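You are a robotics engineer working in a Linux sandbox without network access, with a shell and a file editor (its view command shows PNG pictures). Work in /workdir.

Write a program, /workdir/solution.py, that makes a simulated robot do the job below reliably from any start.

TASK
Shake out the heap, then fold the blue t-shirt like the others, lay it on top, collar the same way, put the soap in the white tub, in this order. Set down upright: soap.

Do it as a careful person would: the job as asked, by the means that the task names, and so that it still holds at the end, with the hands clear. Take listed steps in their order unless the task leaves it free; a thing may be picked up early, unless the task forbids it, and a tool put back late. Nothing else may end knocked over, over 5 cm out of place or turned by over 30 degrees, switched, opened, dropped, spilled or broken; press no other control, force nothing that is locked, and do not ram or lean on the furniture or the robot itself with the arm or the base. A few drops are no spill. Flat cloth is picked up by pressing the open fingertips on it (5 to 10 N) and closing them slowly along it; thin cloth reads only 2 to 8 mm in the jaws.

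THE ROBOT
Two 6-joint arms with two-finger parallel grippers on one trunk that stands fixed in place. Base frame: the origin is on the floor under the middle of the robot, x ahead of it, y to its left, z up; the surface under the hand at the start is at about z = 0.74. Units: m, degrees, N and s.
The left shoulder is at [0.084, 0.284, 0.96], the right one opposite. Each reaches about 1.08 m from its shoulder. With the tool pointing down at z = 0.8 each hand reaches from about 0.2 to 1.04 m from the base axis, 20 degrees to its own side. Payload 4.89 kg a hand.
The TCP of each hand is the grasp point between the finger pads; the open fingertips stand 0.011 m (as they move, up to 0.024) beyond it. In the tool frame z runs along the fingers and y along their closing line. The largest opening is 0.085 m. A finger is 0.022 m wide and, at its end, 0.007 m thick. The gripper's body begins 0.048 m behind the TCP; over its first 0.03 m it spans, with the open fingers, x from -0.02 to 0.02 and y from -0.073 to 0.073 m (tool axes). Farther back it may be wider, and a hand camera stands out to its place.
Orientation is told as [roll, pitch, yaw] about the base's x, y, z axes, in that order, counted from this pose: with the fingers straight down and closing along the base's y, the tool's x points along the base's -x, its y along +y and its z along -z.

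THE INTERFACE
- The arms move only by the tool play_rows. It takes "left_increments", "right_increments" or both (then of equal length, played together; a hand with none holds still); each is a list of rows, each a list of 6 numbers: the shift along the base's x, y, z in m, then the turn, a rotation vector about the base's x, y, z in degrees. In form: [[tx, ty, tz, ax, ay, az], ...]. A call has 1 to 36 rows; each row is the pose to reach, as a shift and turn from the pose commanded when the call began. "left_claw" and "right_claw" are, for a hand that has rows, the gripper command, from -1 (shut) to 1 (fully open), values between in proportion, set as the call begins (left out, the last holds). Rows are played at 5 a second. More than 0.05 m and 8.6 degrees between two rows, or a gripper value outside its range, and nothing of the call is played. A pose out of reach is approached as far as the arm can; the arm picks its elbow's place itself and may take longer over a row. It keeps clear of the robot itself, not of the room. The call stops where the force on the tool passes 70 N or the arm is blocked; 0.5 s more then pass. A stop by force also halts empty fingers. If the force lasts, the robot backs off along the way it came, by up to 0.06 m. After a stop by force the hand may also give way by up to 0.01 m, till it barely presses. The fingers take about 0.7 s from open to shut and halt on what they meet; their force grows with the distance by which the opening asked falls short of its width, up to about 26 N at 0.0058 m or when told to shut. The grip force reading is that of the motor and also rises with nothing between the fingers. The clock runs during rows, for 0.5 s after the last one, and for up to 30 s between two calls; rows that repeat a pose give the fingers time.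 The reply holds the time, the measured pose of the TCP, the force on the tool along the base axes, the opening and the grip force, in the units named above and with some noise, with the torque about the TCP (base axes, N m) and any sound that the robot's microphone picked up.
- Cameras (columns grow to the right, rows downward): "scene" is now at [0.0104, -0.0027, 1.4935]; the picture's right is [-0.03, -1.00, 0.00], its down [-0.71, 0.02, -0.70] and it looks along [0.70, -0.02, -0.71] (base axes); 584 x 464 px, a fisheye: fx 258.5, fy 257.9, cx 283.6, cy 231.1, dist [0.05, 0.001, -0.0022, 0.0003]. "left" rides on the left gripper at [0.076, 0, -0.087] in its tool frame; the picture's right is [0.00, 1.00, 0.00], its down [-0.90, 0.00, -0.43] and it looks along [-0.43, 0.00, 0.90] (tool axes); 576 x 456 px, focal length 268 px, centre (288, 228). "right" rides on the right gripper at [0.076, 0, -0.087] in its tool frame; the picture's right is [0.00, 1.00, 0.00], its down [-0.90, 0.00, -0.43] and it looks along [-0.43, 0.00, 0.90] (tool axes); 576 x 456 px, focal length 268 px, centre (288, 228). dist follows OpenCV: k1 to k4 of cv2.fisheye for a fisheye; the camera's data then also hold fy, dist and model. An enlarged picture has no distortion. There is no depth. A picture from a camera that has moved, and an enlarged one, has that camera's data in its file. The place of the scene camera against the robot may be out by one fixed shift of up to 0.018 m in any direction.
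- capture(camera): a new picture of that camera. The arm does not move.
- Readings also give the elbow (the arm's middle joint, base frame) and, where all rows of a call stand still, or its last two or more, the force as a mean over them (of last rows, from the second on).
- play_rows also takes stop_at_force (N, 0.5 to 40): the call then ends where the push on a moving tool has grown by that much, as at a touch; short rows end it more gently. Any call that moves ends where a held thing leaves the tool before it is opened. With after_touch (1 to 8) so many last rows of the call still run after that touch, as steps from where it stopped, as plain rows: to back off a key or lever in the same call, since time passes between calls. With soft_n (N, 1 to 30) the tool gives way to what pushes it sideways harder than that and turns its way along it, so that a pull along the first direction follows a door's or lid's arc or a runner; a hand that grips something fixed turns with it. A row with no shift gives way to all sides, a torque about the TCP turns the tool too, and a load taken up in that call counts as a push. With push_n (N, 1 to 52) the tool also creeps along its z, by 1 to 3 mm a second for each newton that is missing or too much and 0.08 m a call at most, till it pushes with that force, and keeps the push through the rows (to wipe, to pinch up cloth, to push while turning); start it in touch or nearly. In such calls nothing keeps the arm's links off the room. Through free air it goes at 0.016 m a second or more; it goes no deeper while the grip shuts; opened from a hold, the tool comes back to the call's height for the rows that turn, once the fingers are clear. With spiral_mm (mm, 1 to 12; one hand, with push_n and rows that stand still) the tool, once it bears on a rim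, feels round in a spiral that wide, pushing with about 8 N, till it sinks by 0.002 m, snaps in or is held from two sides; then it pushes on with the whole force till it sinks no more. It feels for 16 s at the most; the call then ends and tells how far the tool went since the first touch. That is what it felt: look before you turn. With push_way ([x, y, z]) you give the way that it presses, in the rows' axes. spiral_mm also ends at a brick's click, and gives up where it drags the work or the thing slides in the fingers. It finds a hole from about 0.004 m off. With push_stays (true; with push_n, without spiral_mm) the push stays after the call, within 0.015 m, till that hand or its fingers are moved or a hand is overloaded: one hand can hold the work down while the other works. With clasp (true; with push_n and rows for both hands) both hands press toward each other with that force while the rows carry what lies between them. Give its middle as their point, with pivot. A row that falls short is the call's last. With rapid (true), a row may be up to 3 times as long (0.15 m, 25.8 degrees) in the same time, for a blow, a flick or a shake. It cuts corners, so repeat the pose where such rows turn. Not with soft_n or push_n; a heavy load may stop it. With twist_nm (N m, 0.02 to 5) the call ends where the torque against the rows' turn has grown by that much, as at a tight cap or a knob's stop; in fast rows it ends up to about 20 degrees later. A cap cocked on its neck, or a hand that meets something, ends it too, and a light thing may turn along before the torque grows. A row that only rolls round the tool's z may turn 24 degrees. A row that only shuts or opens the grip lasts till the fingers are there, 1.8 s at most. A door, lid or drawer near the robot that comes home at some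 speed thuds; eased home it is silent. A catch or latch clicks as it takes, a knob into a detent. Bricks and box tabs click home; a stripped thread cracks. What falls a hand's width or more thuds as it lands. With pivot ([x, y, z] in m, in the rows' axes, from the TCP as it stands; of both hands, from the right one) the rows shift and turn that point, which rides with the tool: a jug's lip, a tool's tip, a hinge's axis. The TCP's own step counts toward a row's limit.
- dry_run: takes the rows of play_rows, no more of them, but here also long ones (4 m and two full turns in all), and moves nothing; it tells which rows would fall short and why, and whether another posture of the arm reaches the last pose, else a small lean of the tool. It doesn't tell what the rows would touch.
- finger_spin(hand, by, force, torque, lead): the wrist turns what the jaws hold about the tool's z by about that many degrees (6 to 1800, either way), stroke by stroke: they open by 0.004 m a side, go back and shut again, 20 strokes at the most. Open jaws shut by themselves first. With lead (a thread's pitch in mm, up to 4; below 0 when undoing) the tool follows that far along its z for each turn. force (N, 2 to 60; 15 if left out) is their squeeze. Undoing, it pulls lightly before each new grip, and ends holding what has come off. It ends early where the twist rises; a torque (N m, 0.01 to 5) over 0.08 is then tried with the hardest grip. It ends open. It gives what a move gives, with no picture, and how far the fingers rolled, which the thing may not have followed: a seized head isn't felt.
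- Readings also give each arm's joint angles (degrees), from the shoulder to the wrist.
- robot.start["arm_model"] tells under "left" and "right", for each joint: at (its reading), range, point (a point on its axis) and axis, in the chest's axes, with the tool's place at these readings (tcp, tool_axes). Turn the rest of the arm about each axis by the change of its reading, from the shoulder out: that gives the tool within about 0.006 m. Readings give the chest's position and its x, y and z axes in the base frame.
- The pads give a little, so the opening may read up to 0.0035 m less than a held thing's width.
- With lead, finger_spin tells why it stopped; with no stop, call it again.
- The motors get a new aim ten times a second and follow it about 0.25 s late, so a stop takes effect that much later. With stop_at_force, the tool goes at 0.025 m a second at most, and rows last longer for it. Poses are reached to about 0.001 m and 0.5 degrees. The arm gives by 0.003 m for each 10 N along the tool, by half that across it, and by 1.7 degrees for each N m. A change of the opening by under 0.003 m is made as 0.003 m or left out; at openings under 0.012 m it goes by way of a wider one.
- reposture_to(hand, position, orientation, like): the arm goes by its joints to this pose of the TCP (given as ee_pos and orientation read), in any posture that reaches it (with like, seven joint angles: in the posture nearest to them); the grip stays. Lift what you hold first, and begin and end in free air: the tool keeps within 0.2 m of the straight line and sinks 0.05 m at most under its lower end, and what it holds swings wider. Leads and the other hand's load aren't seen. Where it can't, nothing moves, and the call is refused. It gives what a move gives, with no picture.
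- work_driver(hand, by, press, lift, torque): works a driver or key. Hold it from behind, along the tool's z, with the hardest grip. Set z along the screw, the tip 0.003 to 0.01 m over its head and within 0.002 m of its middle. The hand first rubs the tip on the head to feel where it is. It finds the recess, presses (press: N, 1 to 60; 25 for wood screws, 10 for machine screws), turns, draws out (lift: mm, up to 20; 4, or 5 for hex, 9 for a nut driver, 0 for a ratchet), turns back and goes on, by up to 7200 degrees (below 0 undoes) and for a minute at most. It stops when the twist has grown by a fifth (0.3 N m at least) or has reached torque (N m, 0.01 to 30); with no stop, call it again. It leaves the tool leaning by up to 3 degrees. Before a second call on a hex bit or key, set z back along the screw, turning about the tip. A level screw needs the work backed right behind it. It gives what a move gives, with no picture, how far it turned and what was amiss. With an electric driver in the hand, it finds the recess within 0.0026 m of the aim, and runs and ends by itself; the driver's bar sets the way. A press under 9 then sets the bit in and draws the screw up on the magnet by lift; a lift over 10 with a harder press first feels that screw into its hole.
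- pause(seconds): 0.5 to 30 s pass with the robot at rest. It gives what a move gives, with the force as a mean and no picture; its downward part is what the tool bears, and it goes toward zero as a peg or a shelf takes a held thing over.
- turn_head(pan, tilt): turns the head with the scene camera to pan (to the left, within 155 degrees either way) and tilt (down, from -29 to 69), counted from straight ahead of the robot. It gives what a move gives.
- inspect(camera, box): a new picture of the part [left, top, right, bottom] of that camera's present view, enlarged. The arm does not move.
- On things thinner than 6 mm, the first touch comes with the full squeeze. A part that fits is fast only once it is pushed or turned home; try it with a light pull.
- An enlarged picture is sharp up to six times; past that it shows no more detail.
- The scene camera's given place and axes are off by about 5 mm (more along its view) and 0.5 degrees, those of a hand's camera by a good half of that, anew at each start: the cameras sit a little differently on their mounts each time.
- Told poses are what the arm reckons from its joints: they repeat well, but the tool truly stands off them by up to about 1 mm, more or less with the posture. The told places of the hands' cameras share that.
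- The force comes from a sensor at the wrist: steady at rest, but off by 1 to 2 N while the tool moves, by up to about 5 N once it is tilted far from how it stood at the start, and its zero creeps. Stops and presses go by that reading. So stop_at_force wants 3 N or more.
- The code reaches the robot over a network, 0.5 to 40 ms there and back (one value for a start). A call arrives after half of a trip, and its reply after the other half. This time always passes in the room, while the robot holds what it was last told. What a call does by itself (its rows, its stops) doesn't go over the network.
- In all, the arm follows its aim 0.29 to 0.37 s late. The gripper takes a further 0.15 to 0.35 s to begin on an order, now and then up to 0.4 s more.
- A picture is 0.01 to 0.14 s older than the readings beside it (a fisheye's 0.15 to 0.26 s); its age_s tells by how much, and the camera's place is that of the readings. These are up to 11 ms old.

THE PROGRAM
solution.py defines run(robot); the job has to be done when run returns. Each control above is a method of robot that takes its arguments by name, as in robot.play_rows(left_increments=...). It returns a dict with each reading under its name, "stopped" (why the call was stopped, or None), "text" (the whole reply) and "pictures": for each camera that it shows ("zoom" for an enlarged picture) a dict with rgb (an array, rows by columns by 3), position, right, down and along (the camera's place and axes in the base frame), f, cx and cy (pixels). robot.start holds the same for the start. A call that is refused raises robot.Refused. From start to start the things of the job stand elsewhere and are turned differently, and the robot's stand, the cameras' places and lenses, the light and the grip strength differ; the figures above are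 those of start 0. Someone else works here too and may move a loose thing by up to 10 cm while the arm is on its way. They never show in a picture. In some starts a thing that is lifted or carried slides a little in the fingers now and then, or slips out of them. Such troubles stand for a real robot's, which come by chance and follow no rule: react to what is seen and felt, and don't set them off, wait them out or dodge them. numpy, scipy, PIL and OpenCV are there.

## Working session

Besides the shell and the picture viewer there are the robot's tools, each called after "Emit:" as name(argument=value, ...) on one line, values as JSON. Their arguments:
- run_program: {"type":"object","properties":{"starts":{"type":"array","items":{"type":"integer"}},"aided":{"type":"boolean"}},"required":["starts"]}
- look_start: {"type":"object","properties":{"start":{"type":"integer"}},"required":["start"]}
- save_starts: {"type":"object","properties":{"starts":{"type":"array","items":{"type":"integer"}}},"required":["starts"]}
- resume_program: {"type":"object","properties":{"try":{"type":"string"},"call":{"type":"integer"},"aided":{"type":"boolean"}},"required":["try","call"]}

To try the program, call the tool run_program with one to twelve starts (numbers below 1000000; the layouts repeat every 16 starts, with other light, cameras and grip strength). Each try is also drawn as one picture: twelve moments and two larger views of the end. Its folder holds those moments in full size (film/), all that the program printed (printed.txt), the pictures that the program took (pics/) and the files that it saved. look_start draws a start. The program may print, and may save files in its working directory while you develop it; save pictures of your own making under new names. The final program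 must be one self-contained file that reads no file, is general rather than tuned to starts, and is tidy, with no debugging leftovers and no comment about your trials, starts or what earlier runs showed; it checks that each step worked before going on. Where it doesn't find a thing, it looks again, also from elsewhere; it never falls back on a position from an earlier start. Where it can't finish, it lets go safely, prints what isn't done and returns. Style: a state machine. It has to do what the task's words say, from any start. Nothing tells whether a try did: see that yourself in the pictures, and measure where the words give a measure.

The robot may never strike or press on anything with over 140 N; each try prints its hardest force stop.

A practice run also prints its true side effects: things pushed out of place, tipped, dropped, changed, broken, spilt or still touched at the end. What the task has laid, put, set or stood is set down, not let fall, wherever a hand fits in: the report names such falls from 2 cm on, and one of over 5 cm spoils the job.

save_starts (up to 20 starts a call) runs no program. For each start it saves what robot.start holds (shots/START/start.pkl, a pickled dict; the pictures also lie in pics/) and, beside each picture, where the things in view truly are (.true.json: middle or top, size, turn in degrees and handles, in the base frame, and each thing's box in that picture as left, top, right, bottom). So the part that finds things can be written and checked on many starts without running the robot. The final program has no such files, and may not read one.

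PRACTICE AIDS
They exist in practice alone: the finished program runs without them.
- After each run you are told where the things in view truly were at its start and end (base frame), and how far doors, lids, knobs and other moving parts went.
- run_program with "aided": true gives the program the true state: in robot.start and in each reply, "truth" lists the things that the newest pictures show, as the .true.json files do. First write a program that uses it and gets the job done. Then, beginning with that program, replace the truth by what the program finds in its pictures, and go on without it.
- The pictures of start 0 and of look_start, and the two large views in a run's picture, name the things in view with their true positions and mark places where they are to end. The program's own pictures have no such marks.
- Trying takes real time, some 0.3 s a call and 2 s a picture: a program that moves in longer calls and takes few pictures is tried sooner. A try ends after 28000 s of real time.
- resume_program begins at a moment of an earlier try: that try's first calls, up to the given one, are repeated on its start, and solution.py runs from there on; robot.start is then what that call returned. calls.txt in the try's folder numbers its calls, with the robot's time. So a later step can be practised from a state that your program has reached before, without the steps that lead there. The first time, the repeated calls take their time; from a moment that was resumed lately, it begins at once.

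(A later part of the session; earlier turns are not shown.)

Emit:
run_program(starts=[1,4,7,11,12,13,2,9], aided=true)

```text
start 1: the program ran to its end; ended at 306 s after 136 calls; force stops 0; side effects: beach tee is still touched; picture: runs/020_start1/film.png
truly, at the start (base frame, m): blue t-shirt middle [0.597, 0.06, 0.775], its own corners (two of the hem, then the upper outer ends) [[0.678, 0.055, 0.742], [0.602, 0.037, 0.741], [0.58, 0.158, 0.741], [0.658, -0.013, 0.743]], the middle of its top edge [0.506, 0.113, 0.741], 17% lying open; soap middle [0.771, 0.432, 0.772], turned 93.0 degrees; wash tub top [0.531, -0.328, 0.744], turned -110.0 degrees; folded red t-shirt middle [0.542, 0.426, 0.775], turned -85.0 degrees; folded white t-shirt middle [0.552, 0.432, 0.754], turned -87.0 degrees; white tub middle [0.531, -0.328, 0.777], turned -110.0 degrees; t-shirt tray middle [0.546, 0.427, 0.746], turned -86.0 degrees; small dish middle [0.771, 0.432, 0.745], turned 98.0 degrees
truly, at the end (base frame, m): blue t-shirt middle [0.628, 0.084, 0.745], its own corners (two of the hem, then the upper outer ends) [[0.797, 0.222, 0.763], [0.83, -0.081, 0.761], [0.464, -0.086, 0.746], [0.501, 0.204, 0.751]], the middle of its top edge [0.416, 0.092, 0.742], 80% lying open; soap middle [0.771, 0.432, 0.772], turned 93.0 degrees; wash tub top [0.531, -0.328, 0.744], turned -110.0 degrees; small dish middle [0.771, 0.432, 0.745], turned 98.0 degrees; folded red t-shirt middle [0.542, 0.426, 0.775], turned -85.0 degrees; folded white t-shirt middle [0.552, 0.432, 0.754], turned -87.0 degrees; t-shirt tray middle [0.546, 0.427, 0.746], turned -86.0 degrees; white tub middle [0.531, -0.328, 0.777], turned -110.0 degrees

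start 4: the program ran to its end; ended at 285 s after 131 calls; force stops 0; side effects: none; picture: runs/020_start4/film.png
truly, at the start (base frame, m): blue t-shirt middle [0.747, 0.01, 0.775], its own corners (two of the hem, then the upper outer ends) [[0.828, 0.005, 0.742], [0.752, -0.013, 0.741], [0.73, 0.108, 0.741], [0.808, -0.063, 0.743]], the middle of its top edge [0.656, 0.063, 0.741], 17% lying open; soap middle [0.943, 0.281, 0.772], turned 53.0 degrees; wash tub top [0.706, -0.36, 0.744], turned -68.0 degrees; white tub middle [0.706, -0.36, 0.777], turned -68.0 degrees
truly, at the end (base frame, m): blue t-shirt middle [0.777, -0.001, 0.745], its own corners (two of the hem, then the upper outer ends) [[0.976, 0.166, 0.773], [0.996, -0.137, 0.78], [0.639, -0.183, 0.756], [0.636, 0.143, 0.75]], the middle of its top edge [0.559, 0.001, 0.742], 85% lying open; soap middle [0.943, 0.281, 0.772], turned 53.0 degrees; wash tub top [0.706, -0.36, 0.744], turned -68.0 degrees; small dish middle [0.943, 0.281, 0.745], turned 58.0 degrees; white tub middle [0.706, -0.36, 0.777], turned -68.0 degrees; folded red t-shirt middle [0.677, 0.43, 0.775], turned -83.0 degrees; t-shirt tray middle [0.681, 0.431, 0.746], turned -84.0 degrees

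start 7: the program ran to its end; ended at 284 s after 133 calls; force stops 0; side effects: beach tee is still touched; picture: runs/020_start7/film.png
truly, at the start (base frame, m): blue t-shirt middle [0.615, 0.18, 0.775], its own corners (two of the hem, then the upper outer ends) [[0.534, 0.185, 0.742], [0.61, 0.203, 0.741], [0.632, 0.082, 0.741], [0.554, 0.253, 0.743]], the middle of its top edge [0.706, 0.127, 0.741], 17% lying open; soap middle [0.783, 0.413, 0.772], turned 127.0 degrees; wash tub top [0.576, -0.235, 0.744], turned -109.0 degrees; white tub middle [0.576, -0.235, 0.777], turned -109.0 degrees; folded red t-shirt middle [0.523, 0.544, 0.775], turned -87.0 degrees; folded white t-shirt middle [0.532, 0.549, 0.754], turned -88.0 degrees; t-shirt tray middle [0.527, 0.545, 0.746], turned -88.0 degrees; green shorts middle [0.527, 1.017, 0.777], its own corners (two of the hem, then the upper outer ends) [[0.475, 1.026, 0.745], [0.48, 0.909, 0.745], [0.588, 0.894, 0.747], [0.615, 1.044, 0.747]], the middle of its top edge [0.543, 0.939, 0.745], 18% lying open; red tub middle [0.526, 1.008, 0.777], turned -90.0 degrees
truly, at the end (base frame, m): blue t-shirt middle [0.693, 0.117, 0.746], its own corners (two of the hem, then the upper outer ends) [[0.455, 0.3, 0.749], [0.456, -0.054, 0.745], [0.85, -0.016, 0.741], [0.854, 0.28, 0.748]], the middle of its top edge [0.759, 0.106, 0.746], 75% lying open; soap middle [0.783, 0.413, 0.772], turned 127.0 degrees; wash tub top [0.575, -0.25, 0.744], turned -107.0 degrees; white tub middle [0.575, -0.25, 0.777], turned -107.0 degrees; folded red t-shirt middle [0.523, 0.544, 0.775], turned -87.0 degrees; t-shirt tray middle [0.527, 0.545, 0.746], turned -88.0 degrees; folded white t-shirt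 middle [0.532, 0.549, 0.754], turned -88.0 degrees; small dish middle [0.783, 0.413, 0.745], turned 132.0 degrees

start 11: the program ran to its end; ended at 280 s after 135 calls; force stops 0; side effects: none; picture: runs/020_start11/film.png
truly, at the start (base frame, m): blue t-shirt middle [0.615, 0.18, 0.775], its own corners (two of the hem, then the upper outer ends) [[0.534, 0.185, 0.742], [0.61, 0.203, 0.741], [0.632, 0.082, 0.741], [0.554, 0.253, 0.743]], the middle of its top edge [0.706, 0.127, 0.741], 17% lying open; soap middle [0.781, 0.559, 0.772], turned 149.0 degrees; wash tub top [0.541, -0.208, 0.744], turned -74.0 degrees; white tub middle [0.541, -0.208, 0.777], turned -74.0 degrees; folded red t-shirt middle [0.535, 0.6, 0.775], turned -91.0 degrees; folded white t-shirt middle [0.542, 0.601, 0.754], turned -93.0 degrees; t-shirt tray middle [0.54, 0.601, 0.746], turned -92.0 degrees; small dish middle [0.781, 0.559, 0.745], turned 154.0 degrees
truly, at the end (base frame, m): blue t-shirt middle [0.615, 0.227, 0.744], its own corners (two of the hem, then the upper outer ends) [[0.817, 0.38, 0.746], [0.806, 0.071, 0.751], [0.484, 0.057, 0.762], [0.474, 0.384, 0.752]], the middle of its top edge [0.398, 0.227, 0.742], 86% lying open; soap middle [0.781, 0.559, 0.772], turned 149.0 degrees; wash tub top [0.541, -0.208, 0.744], turned -74.0 degrees; small dish middle [0.781, 0.559, 0.745], turned 154.0 degrees; folded red t-shirt middle [0.535, 0.603, 0.775], turned -91.0 degrees; folded white t-shirt middle [0.542, 0.604, 0.754], turned -93.0 degrees; t-shirt tray middle [0.54, 0.604, 0.746], turned -92.0 degrees; white tub middle [0.541, -0.208, 0.777], turned -74.0 degrees

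start 12: the program ran to its end; ended at 283 s after 137 calls; force stops 0; side effects: none; picture: runs/020_start12/film.png
truly, at the start (base frame, m): blue t-shirt middle [0.765, 0.13, 0.775], its own corners (two of the hem, then the upper outer ends) [[0.684, 0.135, 0.742], [0.76, 0.153, 0.741], [0.782, 0.032, 0.741], [0.704, 0.203, 0.743]], the middle of its top edge [0.856, 0.077, 0.741], 17% lying open; soap middle [0.901, 0.401, 0.772], turned 85.0 degrees; wash tub top [0.731, -0.302, 0.744], turned -83.0 degrees; white tub middle [0.731, -0.302, 0.777], turned -83.0 degrees; folded red t-shirt middle [0.672, 0.564, 0.775], turned -84.0 degrees; folded white t-shirt middle [0.682, 0.571, 0.754], turned -86.0 degrees; t-shirt tray middle [0.676, 0.565, 0.746], turned -85.0 degrees
truly, at the end (base frame, m): blue t-shirt middle [0.762, 0.102, 0.744], its own corners (two of the hem, then the upper outer ends) [[0.962, 0.248, 0.766], [0.987, -0.069, 0.772], [0.607, -0.062, 0.755], [0.639, 0.321, 0.747]], the middle of its top edge [0.546, 0.115, 0.742], 86% lying open; soap middle [0.901, 0.401, 0.772], turned 85.0 degrees; wash tub top [0.731, -0.302, 0.744], turned -83.0 degrees; small dish middle [0.901, 0.401, 0.745], turned 90.0 degrees; white tub middle [0.731, -0.302, 0.777], turned -83.0 degrees; folded red t-shirt middle [0.672, 0.564, 0.775], turned -84.0 degrees; folded white t-shirt middle [0.682, 0.571, 0.754], turned -86.0 degrees; t-shirt tray middle [0.676, 0.565, 0.746], turned -85.0 degrees

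start 13: the program ran to its end; ended at 307 s after 143 calls; force stops 0; side effects: none; picture: runs/020_start13/film.png
truly, at the start (base frame, m): blue t-shirt middle [0.697, 0.06, 0.775], its own corners (two of the hem, then the upper outer ends) [[0.778, 0.055, 0.742], [0.702, 0.037, 0.741], [0.68, 0.158, 0.741], [0.758, -0.013, 0.743]], the middle of its top edge [0.606, 0.113, 0.741], 17% lying open; soap middle [0.879, 0.326, 0.772], turned 162.0 degrees; wash tub top [0.658, -0.354, 0.744], turned -84.0 degrees; white tub middle [0.658, -0.354, 0.777], turned -84.0 degrees; folded red t-shirt middle [0.615, 0.46, 0.775], turned -90.0 degrees; folded white t-shirt middle [0.621, 0.462, 0.754], turned -91.0 degrees; t-shirt tray middle [0.619, 0.461, 0.746], turned -90.0 degrees
truly, at the end (base frame, m): blue t-shirt middle [0.736, 0.045, 0.745], its own corners (two of the hem, then the upper outer ends) [[0.923, 0.203, 0.774], [0.918, -0.115, 0.761], [0.613, -0.207, 0.754], [0.623, 0.198, 0.758]], the middle of its top edge [0.525, 0.055, 0.742], 81% lying open; soap middle [0.879, 0.326, 0.772], turned 162.0 degrees; wash tub top [0.658, -0.354, 0.744], turned -84.0 degrees; small dish middle [0.879, 0.326, 0.745], turned 167.0 degrees; white tub middle [0.658, -0.354, 0.777], turned -84.0 degrees; folded red t-shirt middle [0.615, 0.46, 0.775], turned -90.0 degrees; t-shirt tray middle [0.619, 0.461, 0.746], turned -90.0 degrees

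start 2: the program ran to its end; ended at 280 s after 131 calls; force stops 0; side effects: beach tee is still touched; picture: runs/020_start2/film.png
truly, at the start (base frame, m): blue t-shirt middle [0.697, 0.01, 0.775], its own corners (two of the hem, then the upper outer ends) [[0.778, 0.005, 0.742], [0.702, -0.013, 0.741], [0.68, 0.108, 0.741], [0.758, -0.063, 0.743]], the middle of its top edge [0.606, 0.063, 0.741], 17% lying open; soap middle [0.881, 0.311, 0.772], turned -59.0 degrees; wash tub top [0.641, -0.374, 0.744], turned -101.0 degrees; white tub middle [0.641, -0.374, 0.777], turned -101.0 degrees; folded red t-shirt middle [0.632, 0.371, 0.775], turned -84.0 degrees; green shorts middle [0.627, 0.867, 0.777], its own corners (two of the hem, then the upper outer ends) [[0.575, 0.876, 0.745], [0.58, 0.759, 0.745], [0.688, 0.744, 0.747], [0.715, 0.894, 0.747]], the middle of its top edge [0.643, 0.789, 0.745], 18% lying open; red tub middle [0.626, 0.858, 0.777], turned -90.0 degrees; folded white t-shirt middle [0.642, 0.378, 0.754], turned -86.0 degrees; t-shirt tray middle [0.636, 0.372, 0.746], turned -85.0 degrees
truly, at the end (base frame, m): blue t-shirt middle [0.716, 0.048, 0.745], its own corners (two of the hem, then the upper outer ends) [[0.992, 0.191, 0.75], [0.901, -0.092, 0.765], [0.563, -0.117, 0.77], [0.607, 0.257, 0.749]], the middle of its top edge [0.501, 0.083, 0.742], 92% lying open; soap middle [0.881, 0.311, 0.772], turned -59.0 degrees; wash tub top [0.641, -0.374, 0.744], turned -101.0 degrees; small dish middle [0.881, 0.311, 0.745], turned -54.0 degrees; folded white t-shirt middle [0.641, 0.383, 0.754], turned -86.0 degrees; folded red t-shirt middle [0.631, 0.376, 0.775], turned -84.0 degrees; white tub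 middle [0.641, -0.374, 0.777], turned -101.0 degrees; t-shirt tray middle [0.635, 0.378, 0.746], turned -85.0 degrees

start 9: the program ran to its end; ended at 294 s after 133 calls; force stops 0; side effects: beach tee is still touched; picture: runs/020_start9/film.png
truly, at the start (base frame, m): blue t-shirt middle [0.697, 0.06, 0.775], its own corners (two of the hem, then the upper outer ends) [[0.778, 0.055, 0.742], [0.702, 0.037, 0.741], [0.68, 0.158, 0.741], [0.758, -0.013, 0.743]], the middle of its top edge [0.606, 0.113, 0.741], 17% lying open; soap middle [0.881, 0.373, 0.772], turned -109.0 degrees; wash tub top [0.604, -0.302, 0.744], turned -81.0 degrees; folded red t-shirt middle [0.628, 0.426, 0.775], turned -93.0 degrees; folded white t-shirt middle [0.634, 0.425, 0.754], turned -94.0 degrees; t-shirt tray middle [0.632, 0.426, 0.746], turned -94.0 degrees; white tub middle [0.604, -0.302, 0.777], turned -81.0 degrees; small dish middle [0.881, 0.373, 0.745], turned -104.0 degrees
truly, at the end (base frame, m): blue t-shirt middle [0.785, 0.137, 0.748], its own corners (two of the hem, then the upper outer ends) [[0.835, 0.153, 0.753], [0.644, 0.216, 0.756], [0.517, 0.177, 0.745], [0.924, -0.031, 0.761]], the middle of its top edge [0.723, -0.021, 0.742], 61% lying open; soap middle [0.881, 0.373, 0.772], turned -109.0 degrees; wash tub top [0.604, -0.302, 0.744], turned -81.0 degrees; small dish middle [0.881, 0.373, 0.745], turned -104.0 degrees; folded red t-shirt middle [0.628, 0.426, 0.775], turned -93.0 degrees; folded white t-shirt middle [0.634, 0.425, 0.754], turned -94.0 degrees; t-shirt tray middle [0.632, 0.426, 0.746], turned -94.0 degrees; white tub middle [0.604, -0.302, 0.777], turned -81.0 degrees
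```

```bash
cd /workdir && ls dev dev/parts && wc -l dev/parts/*.py && ls runs | tail -30
```

```text
dev:
__pycache__
body.py
build.py
cal.py
cal_test.py
core.py
dry.py
dry2.py
ed.py
exp1.py
exp2.py
exp3.py
exp4.py
exp5.py
exp6.py
fake.py
fake2.py
kin.py
lib.py
mont.py
old
parts
rows.py
short.py
sol.py
t_collar.py
t_gap.py
t_hem.py
t_layout.py
tail.py
v
viz.py

dev/parts:
10_geometry.py
20_body.py
30_sight.py
40_shirt.py
50_work.py
60_job.py
70_fold.py
90_run.py
  141 dev/parts/10_geometry.py
  154 dev/parts/20_body.py
  184 dev/parts/30_sight.py
  100 dev/parts/40_shirt.py
  149 dev/parts/50_work.py
  170 dev/parts/60_job.py
    4 dev/parts/70_fold.py
    2 dev/parts/90_run.py
  904 total
009_start12
009_start2
009_start3
009_start4
009_start5
009_start8
009_start9
010_start4
011_start4
012_start4
013_start4
014_start4
015_start4
016_start4
018_start1
018_start11
018_start12
018_start13
018_start4
018_start7
019_start0
019_start2
020_start1
020_start11
020_start12
020_start13
020_start2
020_start4
020_start7
020_start9
```

```bash
cd /workdir && cat dev/parts/10_geometry.py dev/parts/20_body.py
```

```text
"""Shake out the blue t-shirt, fold it, lay it on the pile and put the soap in the white tub.

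Places are in the base frame (m, degrees); a height is counted from the table top.
A hand's pose is [x, y, height, yaw, lean x, lean y]: where its shut fingertips are,
its turn about the fingers, and how far and which way the fingers point off plumb.
"""
from contextlib import suppress
from dataclasses import dataclass, replace
from functools import cache
from itertools import product

import cv2
import numpy as np
from scipy.ndimage import gaussian_filter1d, map_coordinates, maximum_filter1d
from scipy.optimize import least_squares

HANDS = ("left", "right")
SIDE = {"left": 1, "right": -1}
OTHER = {"left": "right", "right": "left"}
TABLE_Z = 0.74
TABLE_DEPTH = 0.7
UP = np.array([0.0, 0.0, 1.0])
AHEAD = np.array([1.0, 0.0])

TIP = 0.024                                   # shut fingertips beyond the TCP
WIDE = 0.085                                  # largest opening
EMPTY = 0.0009                                # shut jaws that read less hold nothing
OUTWARD_YAW = {"left": -90, "right": 90}      # jaws closing along x, camera outward
MIDDLE_YAW = {"left": -16, "right": 35}       # middle of the wrist's range
ARM_GAP = 0.04                                # least room planned between the two arms
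CLEAR = 0.11                                  # height at which fingertips pass over everything


class Trouble(Exception):
    """A step did not go as planned."""


# ---------------------------------------------------------------- geometry

def length(v):
    return np.linalg.norm(v, axis=-1)


def unit(v):
    v = np.asarray(v, float)
    return v / (length(v)[..., None] + 1e-12)


def perp(v):
    """The vector turned a quarter turn to the left."""
    return np.stack([-v[..., 1], v[..., 0]], -1)


def heading(degrees):
    return np.stack([np.cos(np.radians(degrees)), np.sin(np.radians(degrees))], -1)


def angle_of(v):
    return np.degrees(np.arctan2(v[..., 1], v[..., 0]))


def wrap(degrees, period=360):
    return (degrees + period / 2) % period - period / 2


def at(xy, height):
    return np.array([xy[0], xy[1], TABLE_Z + height])


def spin(x, y, z):
    """The matrix of a rotation vector in degrees."""
    return cv2.Rodrigues(np.radians([x, y, z], dtype=float))[0]


def spin_vector(matrix):
    return np.degrees(cv2.Rodrigues(matrix)[0].ravel())


def pose(xy, height, yaw, lean=(0, 0)):
    return np.array([xy[0], xy[1], height, yaw, lean[0], lean[1]], float)


def raised(p, height):
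    return pose(p, height, p[3], p[4:])


def rotation(p):
    return spin(p[5], -p[4], 0) @ spin(0, 0, p[3])


def tool(p):
    """The TCP and the rotation of a pose."""
    turn = rotation(p)
    return at(p, p[2]) + TIP * turn[:, 2], turn


def hand_points(p, opening):
    """Outermost points of the fingers, the gripper, its camera and the wrist, as x, y, height."""
    slabs = [(-0.011, 0.011, opening / 2 + 0.007, 0.013 * (opening / WIDE) ** 2.3),
             (-0.018, 0.018, opening / 4 + 0.045, 0.055),
             (-0.02, 0.02, 0.073, 0.075),
             (-0.1, 0.04, 0.028, 0.095),
             (-0.1, 0.04, 0.04, 0.135),
             (-0.055, 0.055, 0.055, 0.21)]
    points = [(x, y, z) for back, front, half, z in slabs for x in (back, front) for y in (-half, 0, half)]
    return p[:3] + np.array(points) @ rotation(p).T


@dataclass
class Box:
    """An upright box on the table; its length runs along its yaw."""
    size: tuple
    foot: float = 0.0
    centre: np.ndarray = None
    yaw: float = 0.0

    @property
    def top(self):
        return self.foot + self.size[2]

    @property
    def axes(self):
        return heading(np.array([self.yaw, self.yaw + 90]))

    def corners(self):
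        signs = np.array([(1, 1), (-1, 1), (-1, -1), (1, -1)])
        return self.centre + signs * self.size[:2] / 2 @ self.axes

    def distance(self, points):
        """How far each of the points (x, y, height) is outside; below zero inside."""
        flat = np.abs((points[:, :2] - self.centre) @ self.axes.T) - np.array(self.size[:2]) / 2
        out = np.c_[flat, points[:, 2] - self.top]
        return length(np.maximum(out, 0)) + np.minimum(out.max(1), 0)


TRAY = Box((0.30, 0.26, 0.012))
PILE = Box((0.24, 0.21, 0.015), foot=0.03)
TUB = Box((0.30, 0.23, 0.075))
SOAP = Box((0.09, 0.03, 0.056), foot=0.004)


# ---------------------------------------------------------------- the robot

class Arm:
    """Reach and outline of one arm, from the robot's own model."""

    def __init__(self, model, chest):
        joints = np.array(model["point"]) + chest
        axis = unit(model["axis"][1])
        fingers = np.array(model["tool_axes"][2])
        hand = np.array(model["tcp"]) + chest - joints[5]
        self.base = joints[0]
        self.upper, self.fore = (length(v - (v @ axis) * axis)
                                 for v in (joints[3] - joints[1], joints[4] - joints[3]))
        self.offset = (joints[5] - joints[0]) @ axis
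        self.hand = hand @ fingers
        self.link = length(hand - self.hand * fingers)

    def wrist(self, p):
        """The forearm's end, the two wrist bends and the TCP, seen from the shoulder."""
        tcp, turn = tool(p)
        x, y, z = turn[:, 2]
        outer = tcp + self.hand * turn[:, 2] - self.base
        pan = np.arctan2(outer[1], outer[0]) - np.arcsin(np.clip(self.offset / np.hypot(*outer[:2]), -1, 1))
        s, c = np.sin(pan), np.cos(pan)
        inner = outer - self.link * unit([c * z, s * z, -c * x - s * y])
        normal = np.array([-s, c, 0])
        return inner - (inner @ normal) * normal, inner, outer, tcp - self.base

    def slack(self, p):
        """How much reach is left at this pose."""
        return self.upper + self.fore - length(self.wrist(p)[0])

    def fit(self, p):
        """The same fingertip place, with the fingers leaning outward as far as the reach asks."""
        step = np.r_[0, 0, 0, 0, 2 * unit(p[:2] - self.base[:2])]
        slack = self.slack(p)
        while slack < 0.01 and length(p[4:]) < 62:
            better = self.slack(p + step)
            if better <= slack:
                break
            p, slack = p + step, better
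        return p

    def balls(self, p):
        """Balls that together fill the links and the hand, as x, y, z, radius."""
        fore, inner, outer, tcp = self.wrist(p)
        way, aside, turn = unit(fore), unit(inner - fore), rotation(p)
        span = min(length(fore), self.upper + self.fore - 1e-4)
        along = (self.upper ** 2 - self.fore ** 2 + span ** 2) / (2 * span)
        elbow = along * way + np.sqrt(self.upper ** 2 - along ** 2) * unit(UP - way * way[2])
        links = [(0.137 * aside, elbow + 0.137 * aside, 0.062), (elbow + 0.18 * aside, elbow, 0.058),
                 (elbow, fore, 0.041), (fore, inner, 0.04), (inner + 0.04 * unit(inner - outer), outer, 0.04),
                 (outer + 0.04 * turn[:, 2], tcp, 0.035), (tcp + turn @ (0, -0.06, 0.08), tcp + turn @ (0, 0.06, 0.08), 0.015),
                 (tcp + turn @ (-0.09, 0, 0.11), tcp + turn @ (0, 0, 0.11), 0.012)]
        return np.concatenate([np.linspace([*a + self.base, r], [*b + self.base, r], 2 + int(length(b - a) / 0.04))
                               for a, b, r in links])


def room_between(a, b):
    return (length(a[:, None, :3] - b[:, :3]) - a[:, None, 3] - b[:, 3]).min()


class Body:
    """Moves the hands through poses and takes pictures."""

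    def __init__(self, robot):
        self.robot = robot
        self.now = dict(robot.start)
        chest = np.array(robot.start["chest position"])
        self.arms = {h: Arm(robot.start["arm_model"][h], chest) for h in HANDS}

    def call(self, name, **arguments):
        try:
            reply = getattr(self.robot, name)(**arguments)
        except self.robot.Refused as refusal:
            raise Trouble(f"{name} was refused: {refusal}") from None
        self.now.update(reply)
        return reply

    def opening(self, hand):
        return self.now[hand + "_opening"]

    def pose(self, hand):
        roll, pitch, yaw = self.now[hand + "_orientation"]
        turn = spin(0, 0, yaw) @ spin(0, pitch, 0) @ spin(roll, 0, 0)
        fingers = -turn[:, 2]
        lean = unit(fingers[:2]) * np.degrees(np.arccos(np.clip(-fingers[2], -1, 1)))
        yaw = angle_of((spin(-lean[1], lean[0], 0) @ turn)[:2, 0])
        tip = self.now[hand + "_ee_pos"] + TIP * fingers
        return pose(tip, tip[2] - TABLE_Z, MIDDLE_YAW[hand] + wrap(yaw - MIDDLE_YAW[hand]), lean)

    def gap(self, poses):
        """The room between the arms; a hand without a pose stays where it is."""
        return room_between(*(self.arms[h].balls(poses[h] if h in poses else self.pose(h)) for h in HANDS))

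    def rows(self, paths, speed):
        """The poses of the hands, five a second, through the waypoints of their paths."""
        def between(a, b, pace):
            step = b - a
            far = (length(step[:, :3]) + TIP * np.radians(length(step[:, 4:]))).max()
            count = max(far / (0.199 * pace), length(step[:, 3:]).max() / (33 * max(pace, 0.25)), 0.5)
            return np.linspace(a, b, int(np.ceil(count)) + 1)[1:]

        count = max(map(len, paths.values()))
        keys = np.stack([[self.pose(h), *path, *path[-1:] * (count - len(path))] for h, path in paths.items()], 1)
        rows = [keys[0]]
        for a, b, pace in zip(keys, keys[1:], np.broadcast_to(speed, count)):
            for row in between(a, b, pace):
                fitted = np.array([self.arms[h].fit(p) for h, p in zip(paths, row)])
                rows.extend(between(rows[-1], fitted, 0.25 if pace <= 0.25 else 0.75))
        return np.array(rows)

    def move(self, paths, speed=0.25, opening=None, rest=0, **options):
        """Plays the hands' paths together. Returns whether the touch that was asked for ended them."""
        rows = self.rows(paths, speed)
        rows = np.concatenate([rows, *[rows[-1:]] * rest])
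        if np.max(speed) > 0.25:
            options["rapid"] = True
        for first in range(0, len(rows) - 1, 36):
            arguments = dict(options)
            for k, hand in enumerate(paths):
                origin, turn = tool(rows[first, k])
                arguments[hand + "_increments"] = [np.r_[p - origin, spin_vector(r @ turn.T)].tolist()
                                                   for p, r in map(tool, rows[first + 1:first + 37, k])]
                if first == 0 and opening is not None:
                    arguments[hand + "_claw"] = 2 * opening / WIDE - 1
            reply = self.call("play_rows", **arguments)
            if reply["stopped"] and "stop_at_force" in options and "arm" not in reply["stopped"]:
                return True
            if reply["stopped"] or any("out of reach" in key for key in reply):
                raise Trouble(f"a move ended early: {reply['stopped'] or 'out of reach'}")
        return False

    def stay(self, hands, rows=1, opening=None, **options):
        """Holds the hands in place, to work the jaws or to press."""
        for hand in hands:
            options[hand + "_increments"] = [[0.0] * 6] * rows
            if opening is not None:
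                options[hand + "_claw"] = 2 * opening / WIDE - 1
        self.call("play_rows", **options)

    def capture(self, camera):
        return self.call("capture", camera=camera)["pictures"][camera]

    def enlarge(self, camera, picture, centre, half):
        """A close picture of the stretch of table around a place, framed in a plain one."""
        corners = [at(centre + np.multiply(half, signs), h) for signs in product((-1, 1), repeat=2) for h in (0, 0.06)]
        pixels = project(picture, np.array(corners))
        limit = np.array(picture["rgb"].shape[1::-1])
        low = np.clip(pixels.min(0), 0, limit - 40)
        high = np.clip(pixels.max(0), low + 40, limit)
        return self.call("inspect", camera=camera, box=[int(v) for v in (*low, *high)])["pictures"]["zoom"]
```

```bash
cd /workdir && cat dev/parts/30_sight.py
```

```text
# ---------------------------------------------------------------- seeing

def project(picture, points):
    """The pixels at which points of the base frame appear."""
    offset = points - np.array(picture["position"])
    x, y, z = (offset @ np.array(picture[axis]) for axis in ("right", "down", "along"))
    if picture.get("model") == "fisheye":
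        radius = np.hypot(x, y) + 1e-12
        angle = np.arctan2(radius, z)
        scale = angle * np.polyval([*picture["dist"][::-1], 1], angle ** 2) / radius
    else:
        scale = 1 / np.maximum(z, 1e-3)
    return np.stack([picture["cx"] + picture["f"] * scale * x,
                     picture["cy"] + picture.get("fy", picture["f"]) * scale * y], -1)


def opened(mask, size):
    return cv2.morphologyEx(mask.astype(np.uint8), cv2.MORPH_OPEN, np.ones((size, size), np.uint8))


def area_of(outline):
    """Signed: positive for an outline that runs anticlockwise."""
    return (perp(outline) * np.roll(outline, -1, 0)).sum() / 2


def square_up(outline, model):
    """The box around a roughly rectangular outline, turned as its four sides are on the mean."""
    yaw = cv2.minAreaRect(outline.astype(np.float32))[2]
    for _ in range(2):
        slants = []
        for way in heading(yaw + np.arange(0, 360, 90)):
            out, along = (outline - outline.mean(0)) @ way, (outline - outline.mean(0)) @ perp(way)
            side = (out > 0) & (np.abs(along) < 0.33 * np.ptp(along))
            slants.append(np.polyfit(along[side], out[side], 1)[0] if side.sum() > 5 else 0)
        yaw -= np.degrees(np.mean(slants))
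    axes = heading(np.array([yaw, yaw + 90]))
    low, high = np.percentile(outline @ axes.T, [1, 99], axis=0)
    return replace(model, size=(*(high - low), model.size[2]), centre=(low + high) / 2 @ axes, yaw=yaw)


def turned_to(box, yaw):
    """The same box, told from the side that faces most nearly that way."""
    quarters = round(wrap(yaw - box.yaw) / 90)
    size = (box.size[1], box.size[0], box.size[2]) if quarters % 2 else box.size
    return replace(box, size=size, yaw=yaw + wrap(box.yaw - yaw, 90))


def collar_zone(box):
    """Places where the collar seam of a folded shirt runs if the box's yaw points to the collar."""
    grid = np.array(list(product(np.arange(0.016, 0.075, 0.001), np.arange(-0.045, 0.046, 0.003))))
    return box.centre + np.c_[box.size[0] / 2 - grid[:, 0], grid[:, 1]] @ box.axes


class View:
    """A picture redrawn as a plan of a stretch of the table, with its colours sorted."""

    def __init__(self, picture, centre, half, height=0.004, grain=0.0015):
        self.eye = np.array(picture["position"]) - at((0, 0), 0)
        self.corner, self.height, self.grain = np.add(centre, half), height, grain
        rows, columns = np.indices(np.round(2 * np.array(half) / grain).astype(int))
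        self.xy = self.corner - grain * np.stack([rows, columns], -1)
        pixels = project(picture, np.dstack([self.xy, np.full(rows.shape, TABLE_Z + height)])).astype(np.float32)
        self.rgb = cv2.remap(picture["rgb"], pixels, None, cv2.INTER_LINEAR)
        self.seen = ((pixels > 1) & (pixels < np.array(picture["rgb"].shape[1::-1]) - 2)).all(-1)
        r, g, b = cv2.split(np.log(cv2.GaussianBlur(self.rgb.astype(np.float32), (0, 0), 0.8) + 4))
        red, yellow = r - g, g - b
        self.seams = cv2.GaussianBlur(g, (0, 0), 0.003 / grain) - g
        lit = self.seen & (np.maximum(r, b) > np.log(28))
        woody = lit & (red > -0.03) & (red < 0.4) & (yellow > 0.17) & (yellow < 0.75)
        wood_red, wood_yellow, wood_light = (np.median(c[woody]) if woody.any() else 0 for c in (red, yellow, g))
        cool = lit & (red + yellow < -0.3)
        bright = lit & (g > wood_light - 0.9)
        self.blue = cool & (yellow < 0.25 * (red + yellow))
        self.teal = cool & ~self.blue
        self.red = lit & (red > 0.47) & (yellow < 0.55 * red)
        self.yellow = lit & (yellow - red > wood_yellow - wood_red + 0.17) & (red > -0.06)
        self.white = bright & (np.abs(red - 0.02) < 0.13) & (yellow > -0.1) & (yellow < 0.55 * wood_yellow)
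        self.wood = woody & (yellow > 0.55 * wood_yellow) & ~self.yellow

    def cells(self, xy):
        """Row and column of places."""
        return (self.corner - xy) / self.grain

    def sample(self, layer, xy):
        return map_coordinates(layer.astype(np.float32), np.moveaxis(self.cells(xy), -1, 0), order=1)

    def inside(self, outline):
        mask = np.zeros(self.seen.shape, np.uint8)
        cv2.fillPoly(mask, [np.round(self.cells(outline)[:, ::-1]).astype(np.int32)], 1)
        return mask > 0

    def blobs(self, mask, least):
        """The outlines of the patches of at least that area, anticlockwise, the largest first."""
        contours, _ = cv2.findContours(opened(mask, 2 if self.grain > 0.002 else 3), cv2.RETR_EXTERNAL,
                                       cv2.CHAIN_APPROX_NONE)
        outlines = [self.corner - self.grain * c[:, 0, ::-1] for c in contours if len(c) > 8]
        outlines = [o if area_of(o) > 0 else o[::-1] for o in outlines]
        return sorted((o for o in outlines if area_of(o) >= least), key=area_of, reverse=True)

    def shadow(self, xy, height):
        """Where places at that height show in this plan."""
        return self.eye[:2] + (xy - self.eye[:2]) * (self.eye[2] - self.height) / (self.eye[2] - height)

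    def beside(self, mask, outline):
        """Which points of an outline have that colour close by."""
        reach = 2 * round(0.012 / self.grain) + 1
        return self.sample(cv2.dilate(opened(mask, 2), np.ones((reach, reach), np.uint8)), outline) > 0.5

    def fit_box(self, edge, model, taper=0.0):
        """The box whose silhouette passes best through the edge points, and the misfit."""
        points = edge[::max(1, len(edge) // 120)]

        def misfit(v):
            box = replace(model, centre=v[:2], yaw=v[2])
            top = box.corners()
            foot = top + taper * unit(box.centre - top)
            top, foot = self.shadow(top, box.top), self.shadow(foot, box.foot)
            ways = np.r_[box.axes, perp(unit(top - foot))]
            ways = np.r_[ways, -ways].T
            return (points @ ways - (np.r_[top, foot] @ ways).max(0)).max(1)

        middle = (edge.min(0) + edge.max(0)) / 2
        guess = 2 * middle - self.shadow(middle, (model.foot + model.top) / 2)
        starts = sorted((np.r_[guess, yaw] for yaw in range(-90, 90, 15)), key=lambda v: np.abs(misfit(v)).mean())
        fit = min((least_squares(misfit, v, loss="soft_l1", f_scale=0.002, x_scale=[0.01, 0.01, 5], max_nfev=25)
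                   for v in starts[:3]), key=lambda f: f.cost)
        return replace(model, centre=fit.x[:2], yaw=wrap(fit.x[2], 180)), np.abs(fit.fun).mean()

    def best_box(self, edges, model, tolerance, taper=0.0):
        enough = 0.9 * sum(model.size[:2]) / self.grain
        fits = [self.fit_box(edge, model, taper) for edge in edges[:4] if len(edge) > enough]
        box, misfit = min(fits, key=lambda f: f[1], default=(None, np.inf))
        return box if misfit < tolerance else None

    def lifted(self, outline, height):
        """Where an outline of this plan truly is if it lies at that height."""
        return self.eye[:2] + (outline - self.eye[:2]) * (self.eye[2] - height) / (self.eye[2] - self.height)

    def stitching(self, xy):
        """How strongly dark seam lines show around these places."""
        return np.percentile(self.sample(self.seams, xy), 96)

    def find_pile(self):
        """The red top shirt, known by the teal tray around it; its yaw points to its collar."""
        for top in self.blobs(self.red, 0.03):
            box = square_up(self.lifted(top, PILE.foot), PILE)
            whole = np.abs(np.sort(box.size[:2]) - np.sort(PILE.size[:2])).max() < 0.035
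            if whole and self.beside(self.teal, top + 0.008 * unit(top - top.mean(0))).mean() > 0.25:
                sides = [turned_to(box, box.yaw + turn) for turn in (0, 90, 180, 270)]
                best = max(sides, key=lambda side: self.stitching(self.shadow(collar_zone(side), PILE.top)))
                return replace(best, yaw=wrap(best.yaw))
        return None

    def find_tub(self):
        wood = np.concatenate([np.empty((0, 2)), *self.blobs(self.wood, 0.02)])
        if not len(wood):
            return None
        table = self.inside(cv2.convexHull(wood.astype(np.float32))[:, 0])
        outlines = self.blobs(opened(self.white & table, round(0.02 / self.grain)), 0.035)
        return self.best_box([o[self.beside(self.wood, o)] for o in outlines], TUB, 0.009, taper=0.02)

    def soap_outlines(self, beyond):
        """Yellow patches of the soap's size on the table and off the shirt, whose print is yellow too."""
        mask = self.yellow & (self.xy[..., 0] > beyond)
        for outline in self.blobs(self.blue, 0.01)[:1]:
            mask &= ~self.inside(outline)
        size = 2 * round(0.003 / self.grain) + 1
        mask = cv2.morphologyEx(mask.astype(np.uint8), cv2.MORPH_CLOSE, np.ones((size, size), np.uint8))
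        return [o for o in self.blobs(mask, 0.0016) if area_of(o) < 0.016]

    def find_soap(self, beyond, tolerance=0.003):
        return self.best_box(self.soap_outlines(beyond), SOAP, tolerance)

    def find_table_edge(self, beyond):
        """The x of the table's near edge: where the wood ends, short of a place known to be on it."""
        wood = self.wood.astype(np.float32)
        bare = (self.seen & ~self.wood & ~self.blue & ~self.teal & ~self.red).astype(np.float32)
        band = max(2, round(0.015 / self.grain))
        score = [(wood[k - band:k].mean(0) * bare[k:k + band].mean(0)).mean() for k in range(band, len(wood) - band)]
        x = self.xy[band:len(wood) - band, 0, 0] + self.grain / 2
        score = np.where(x < beyond, score, 0)
        return x[score.argmax()] if score.max() > 0.15 else None
```

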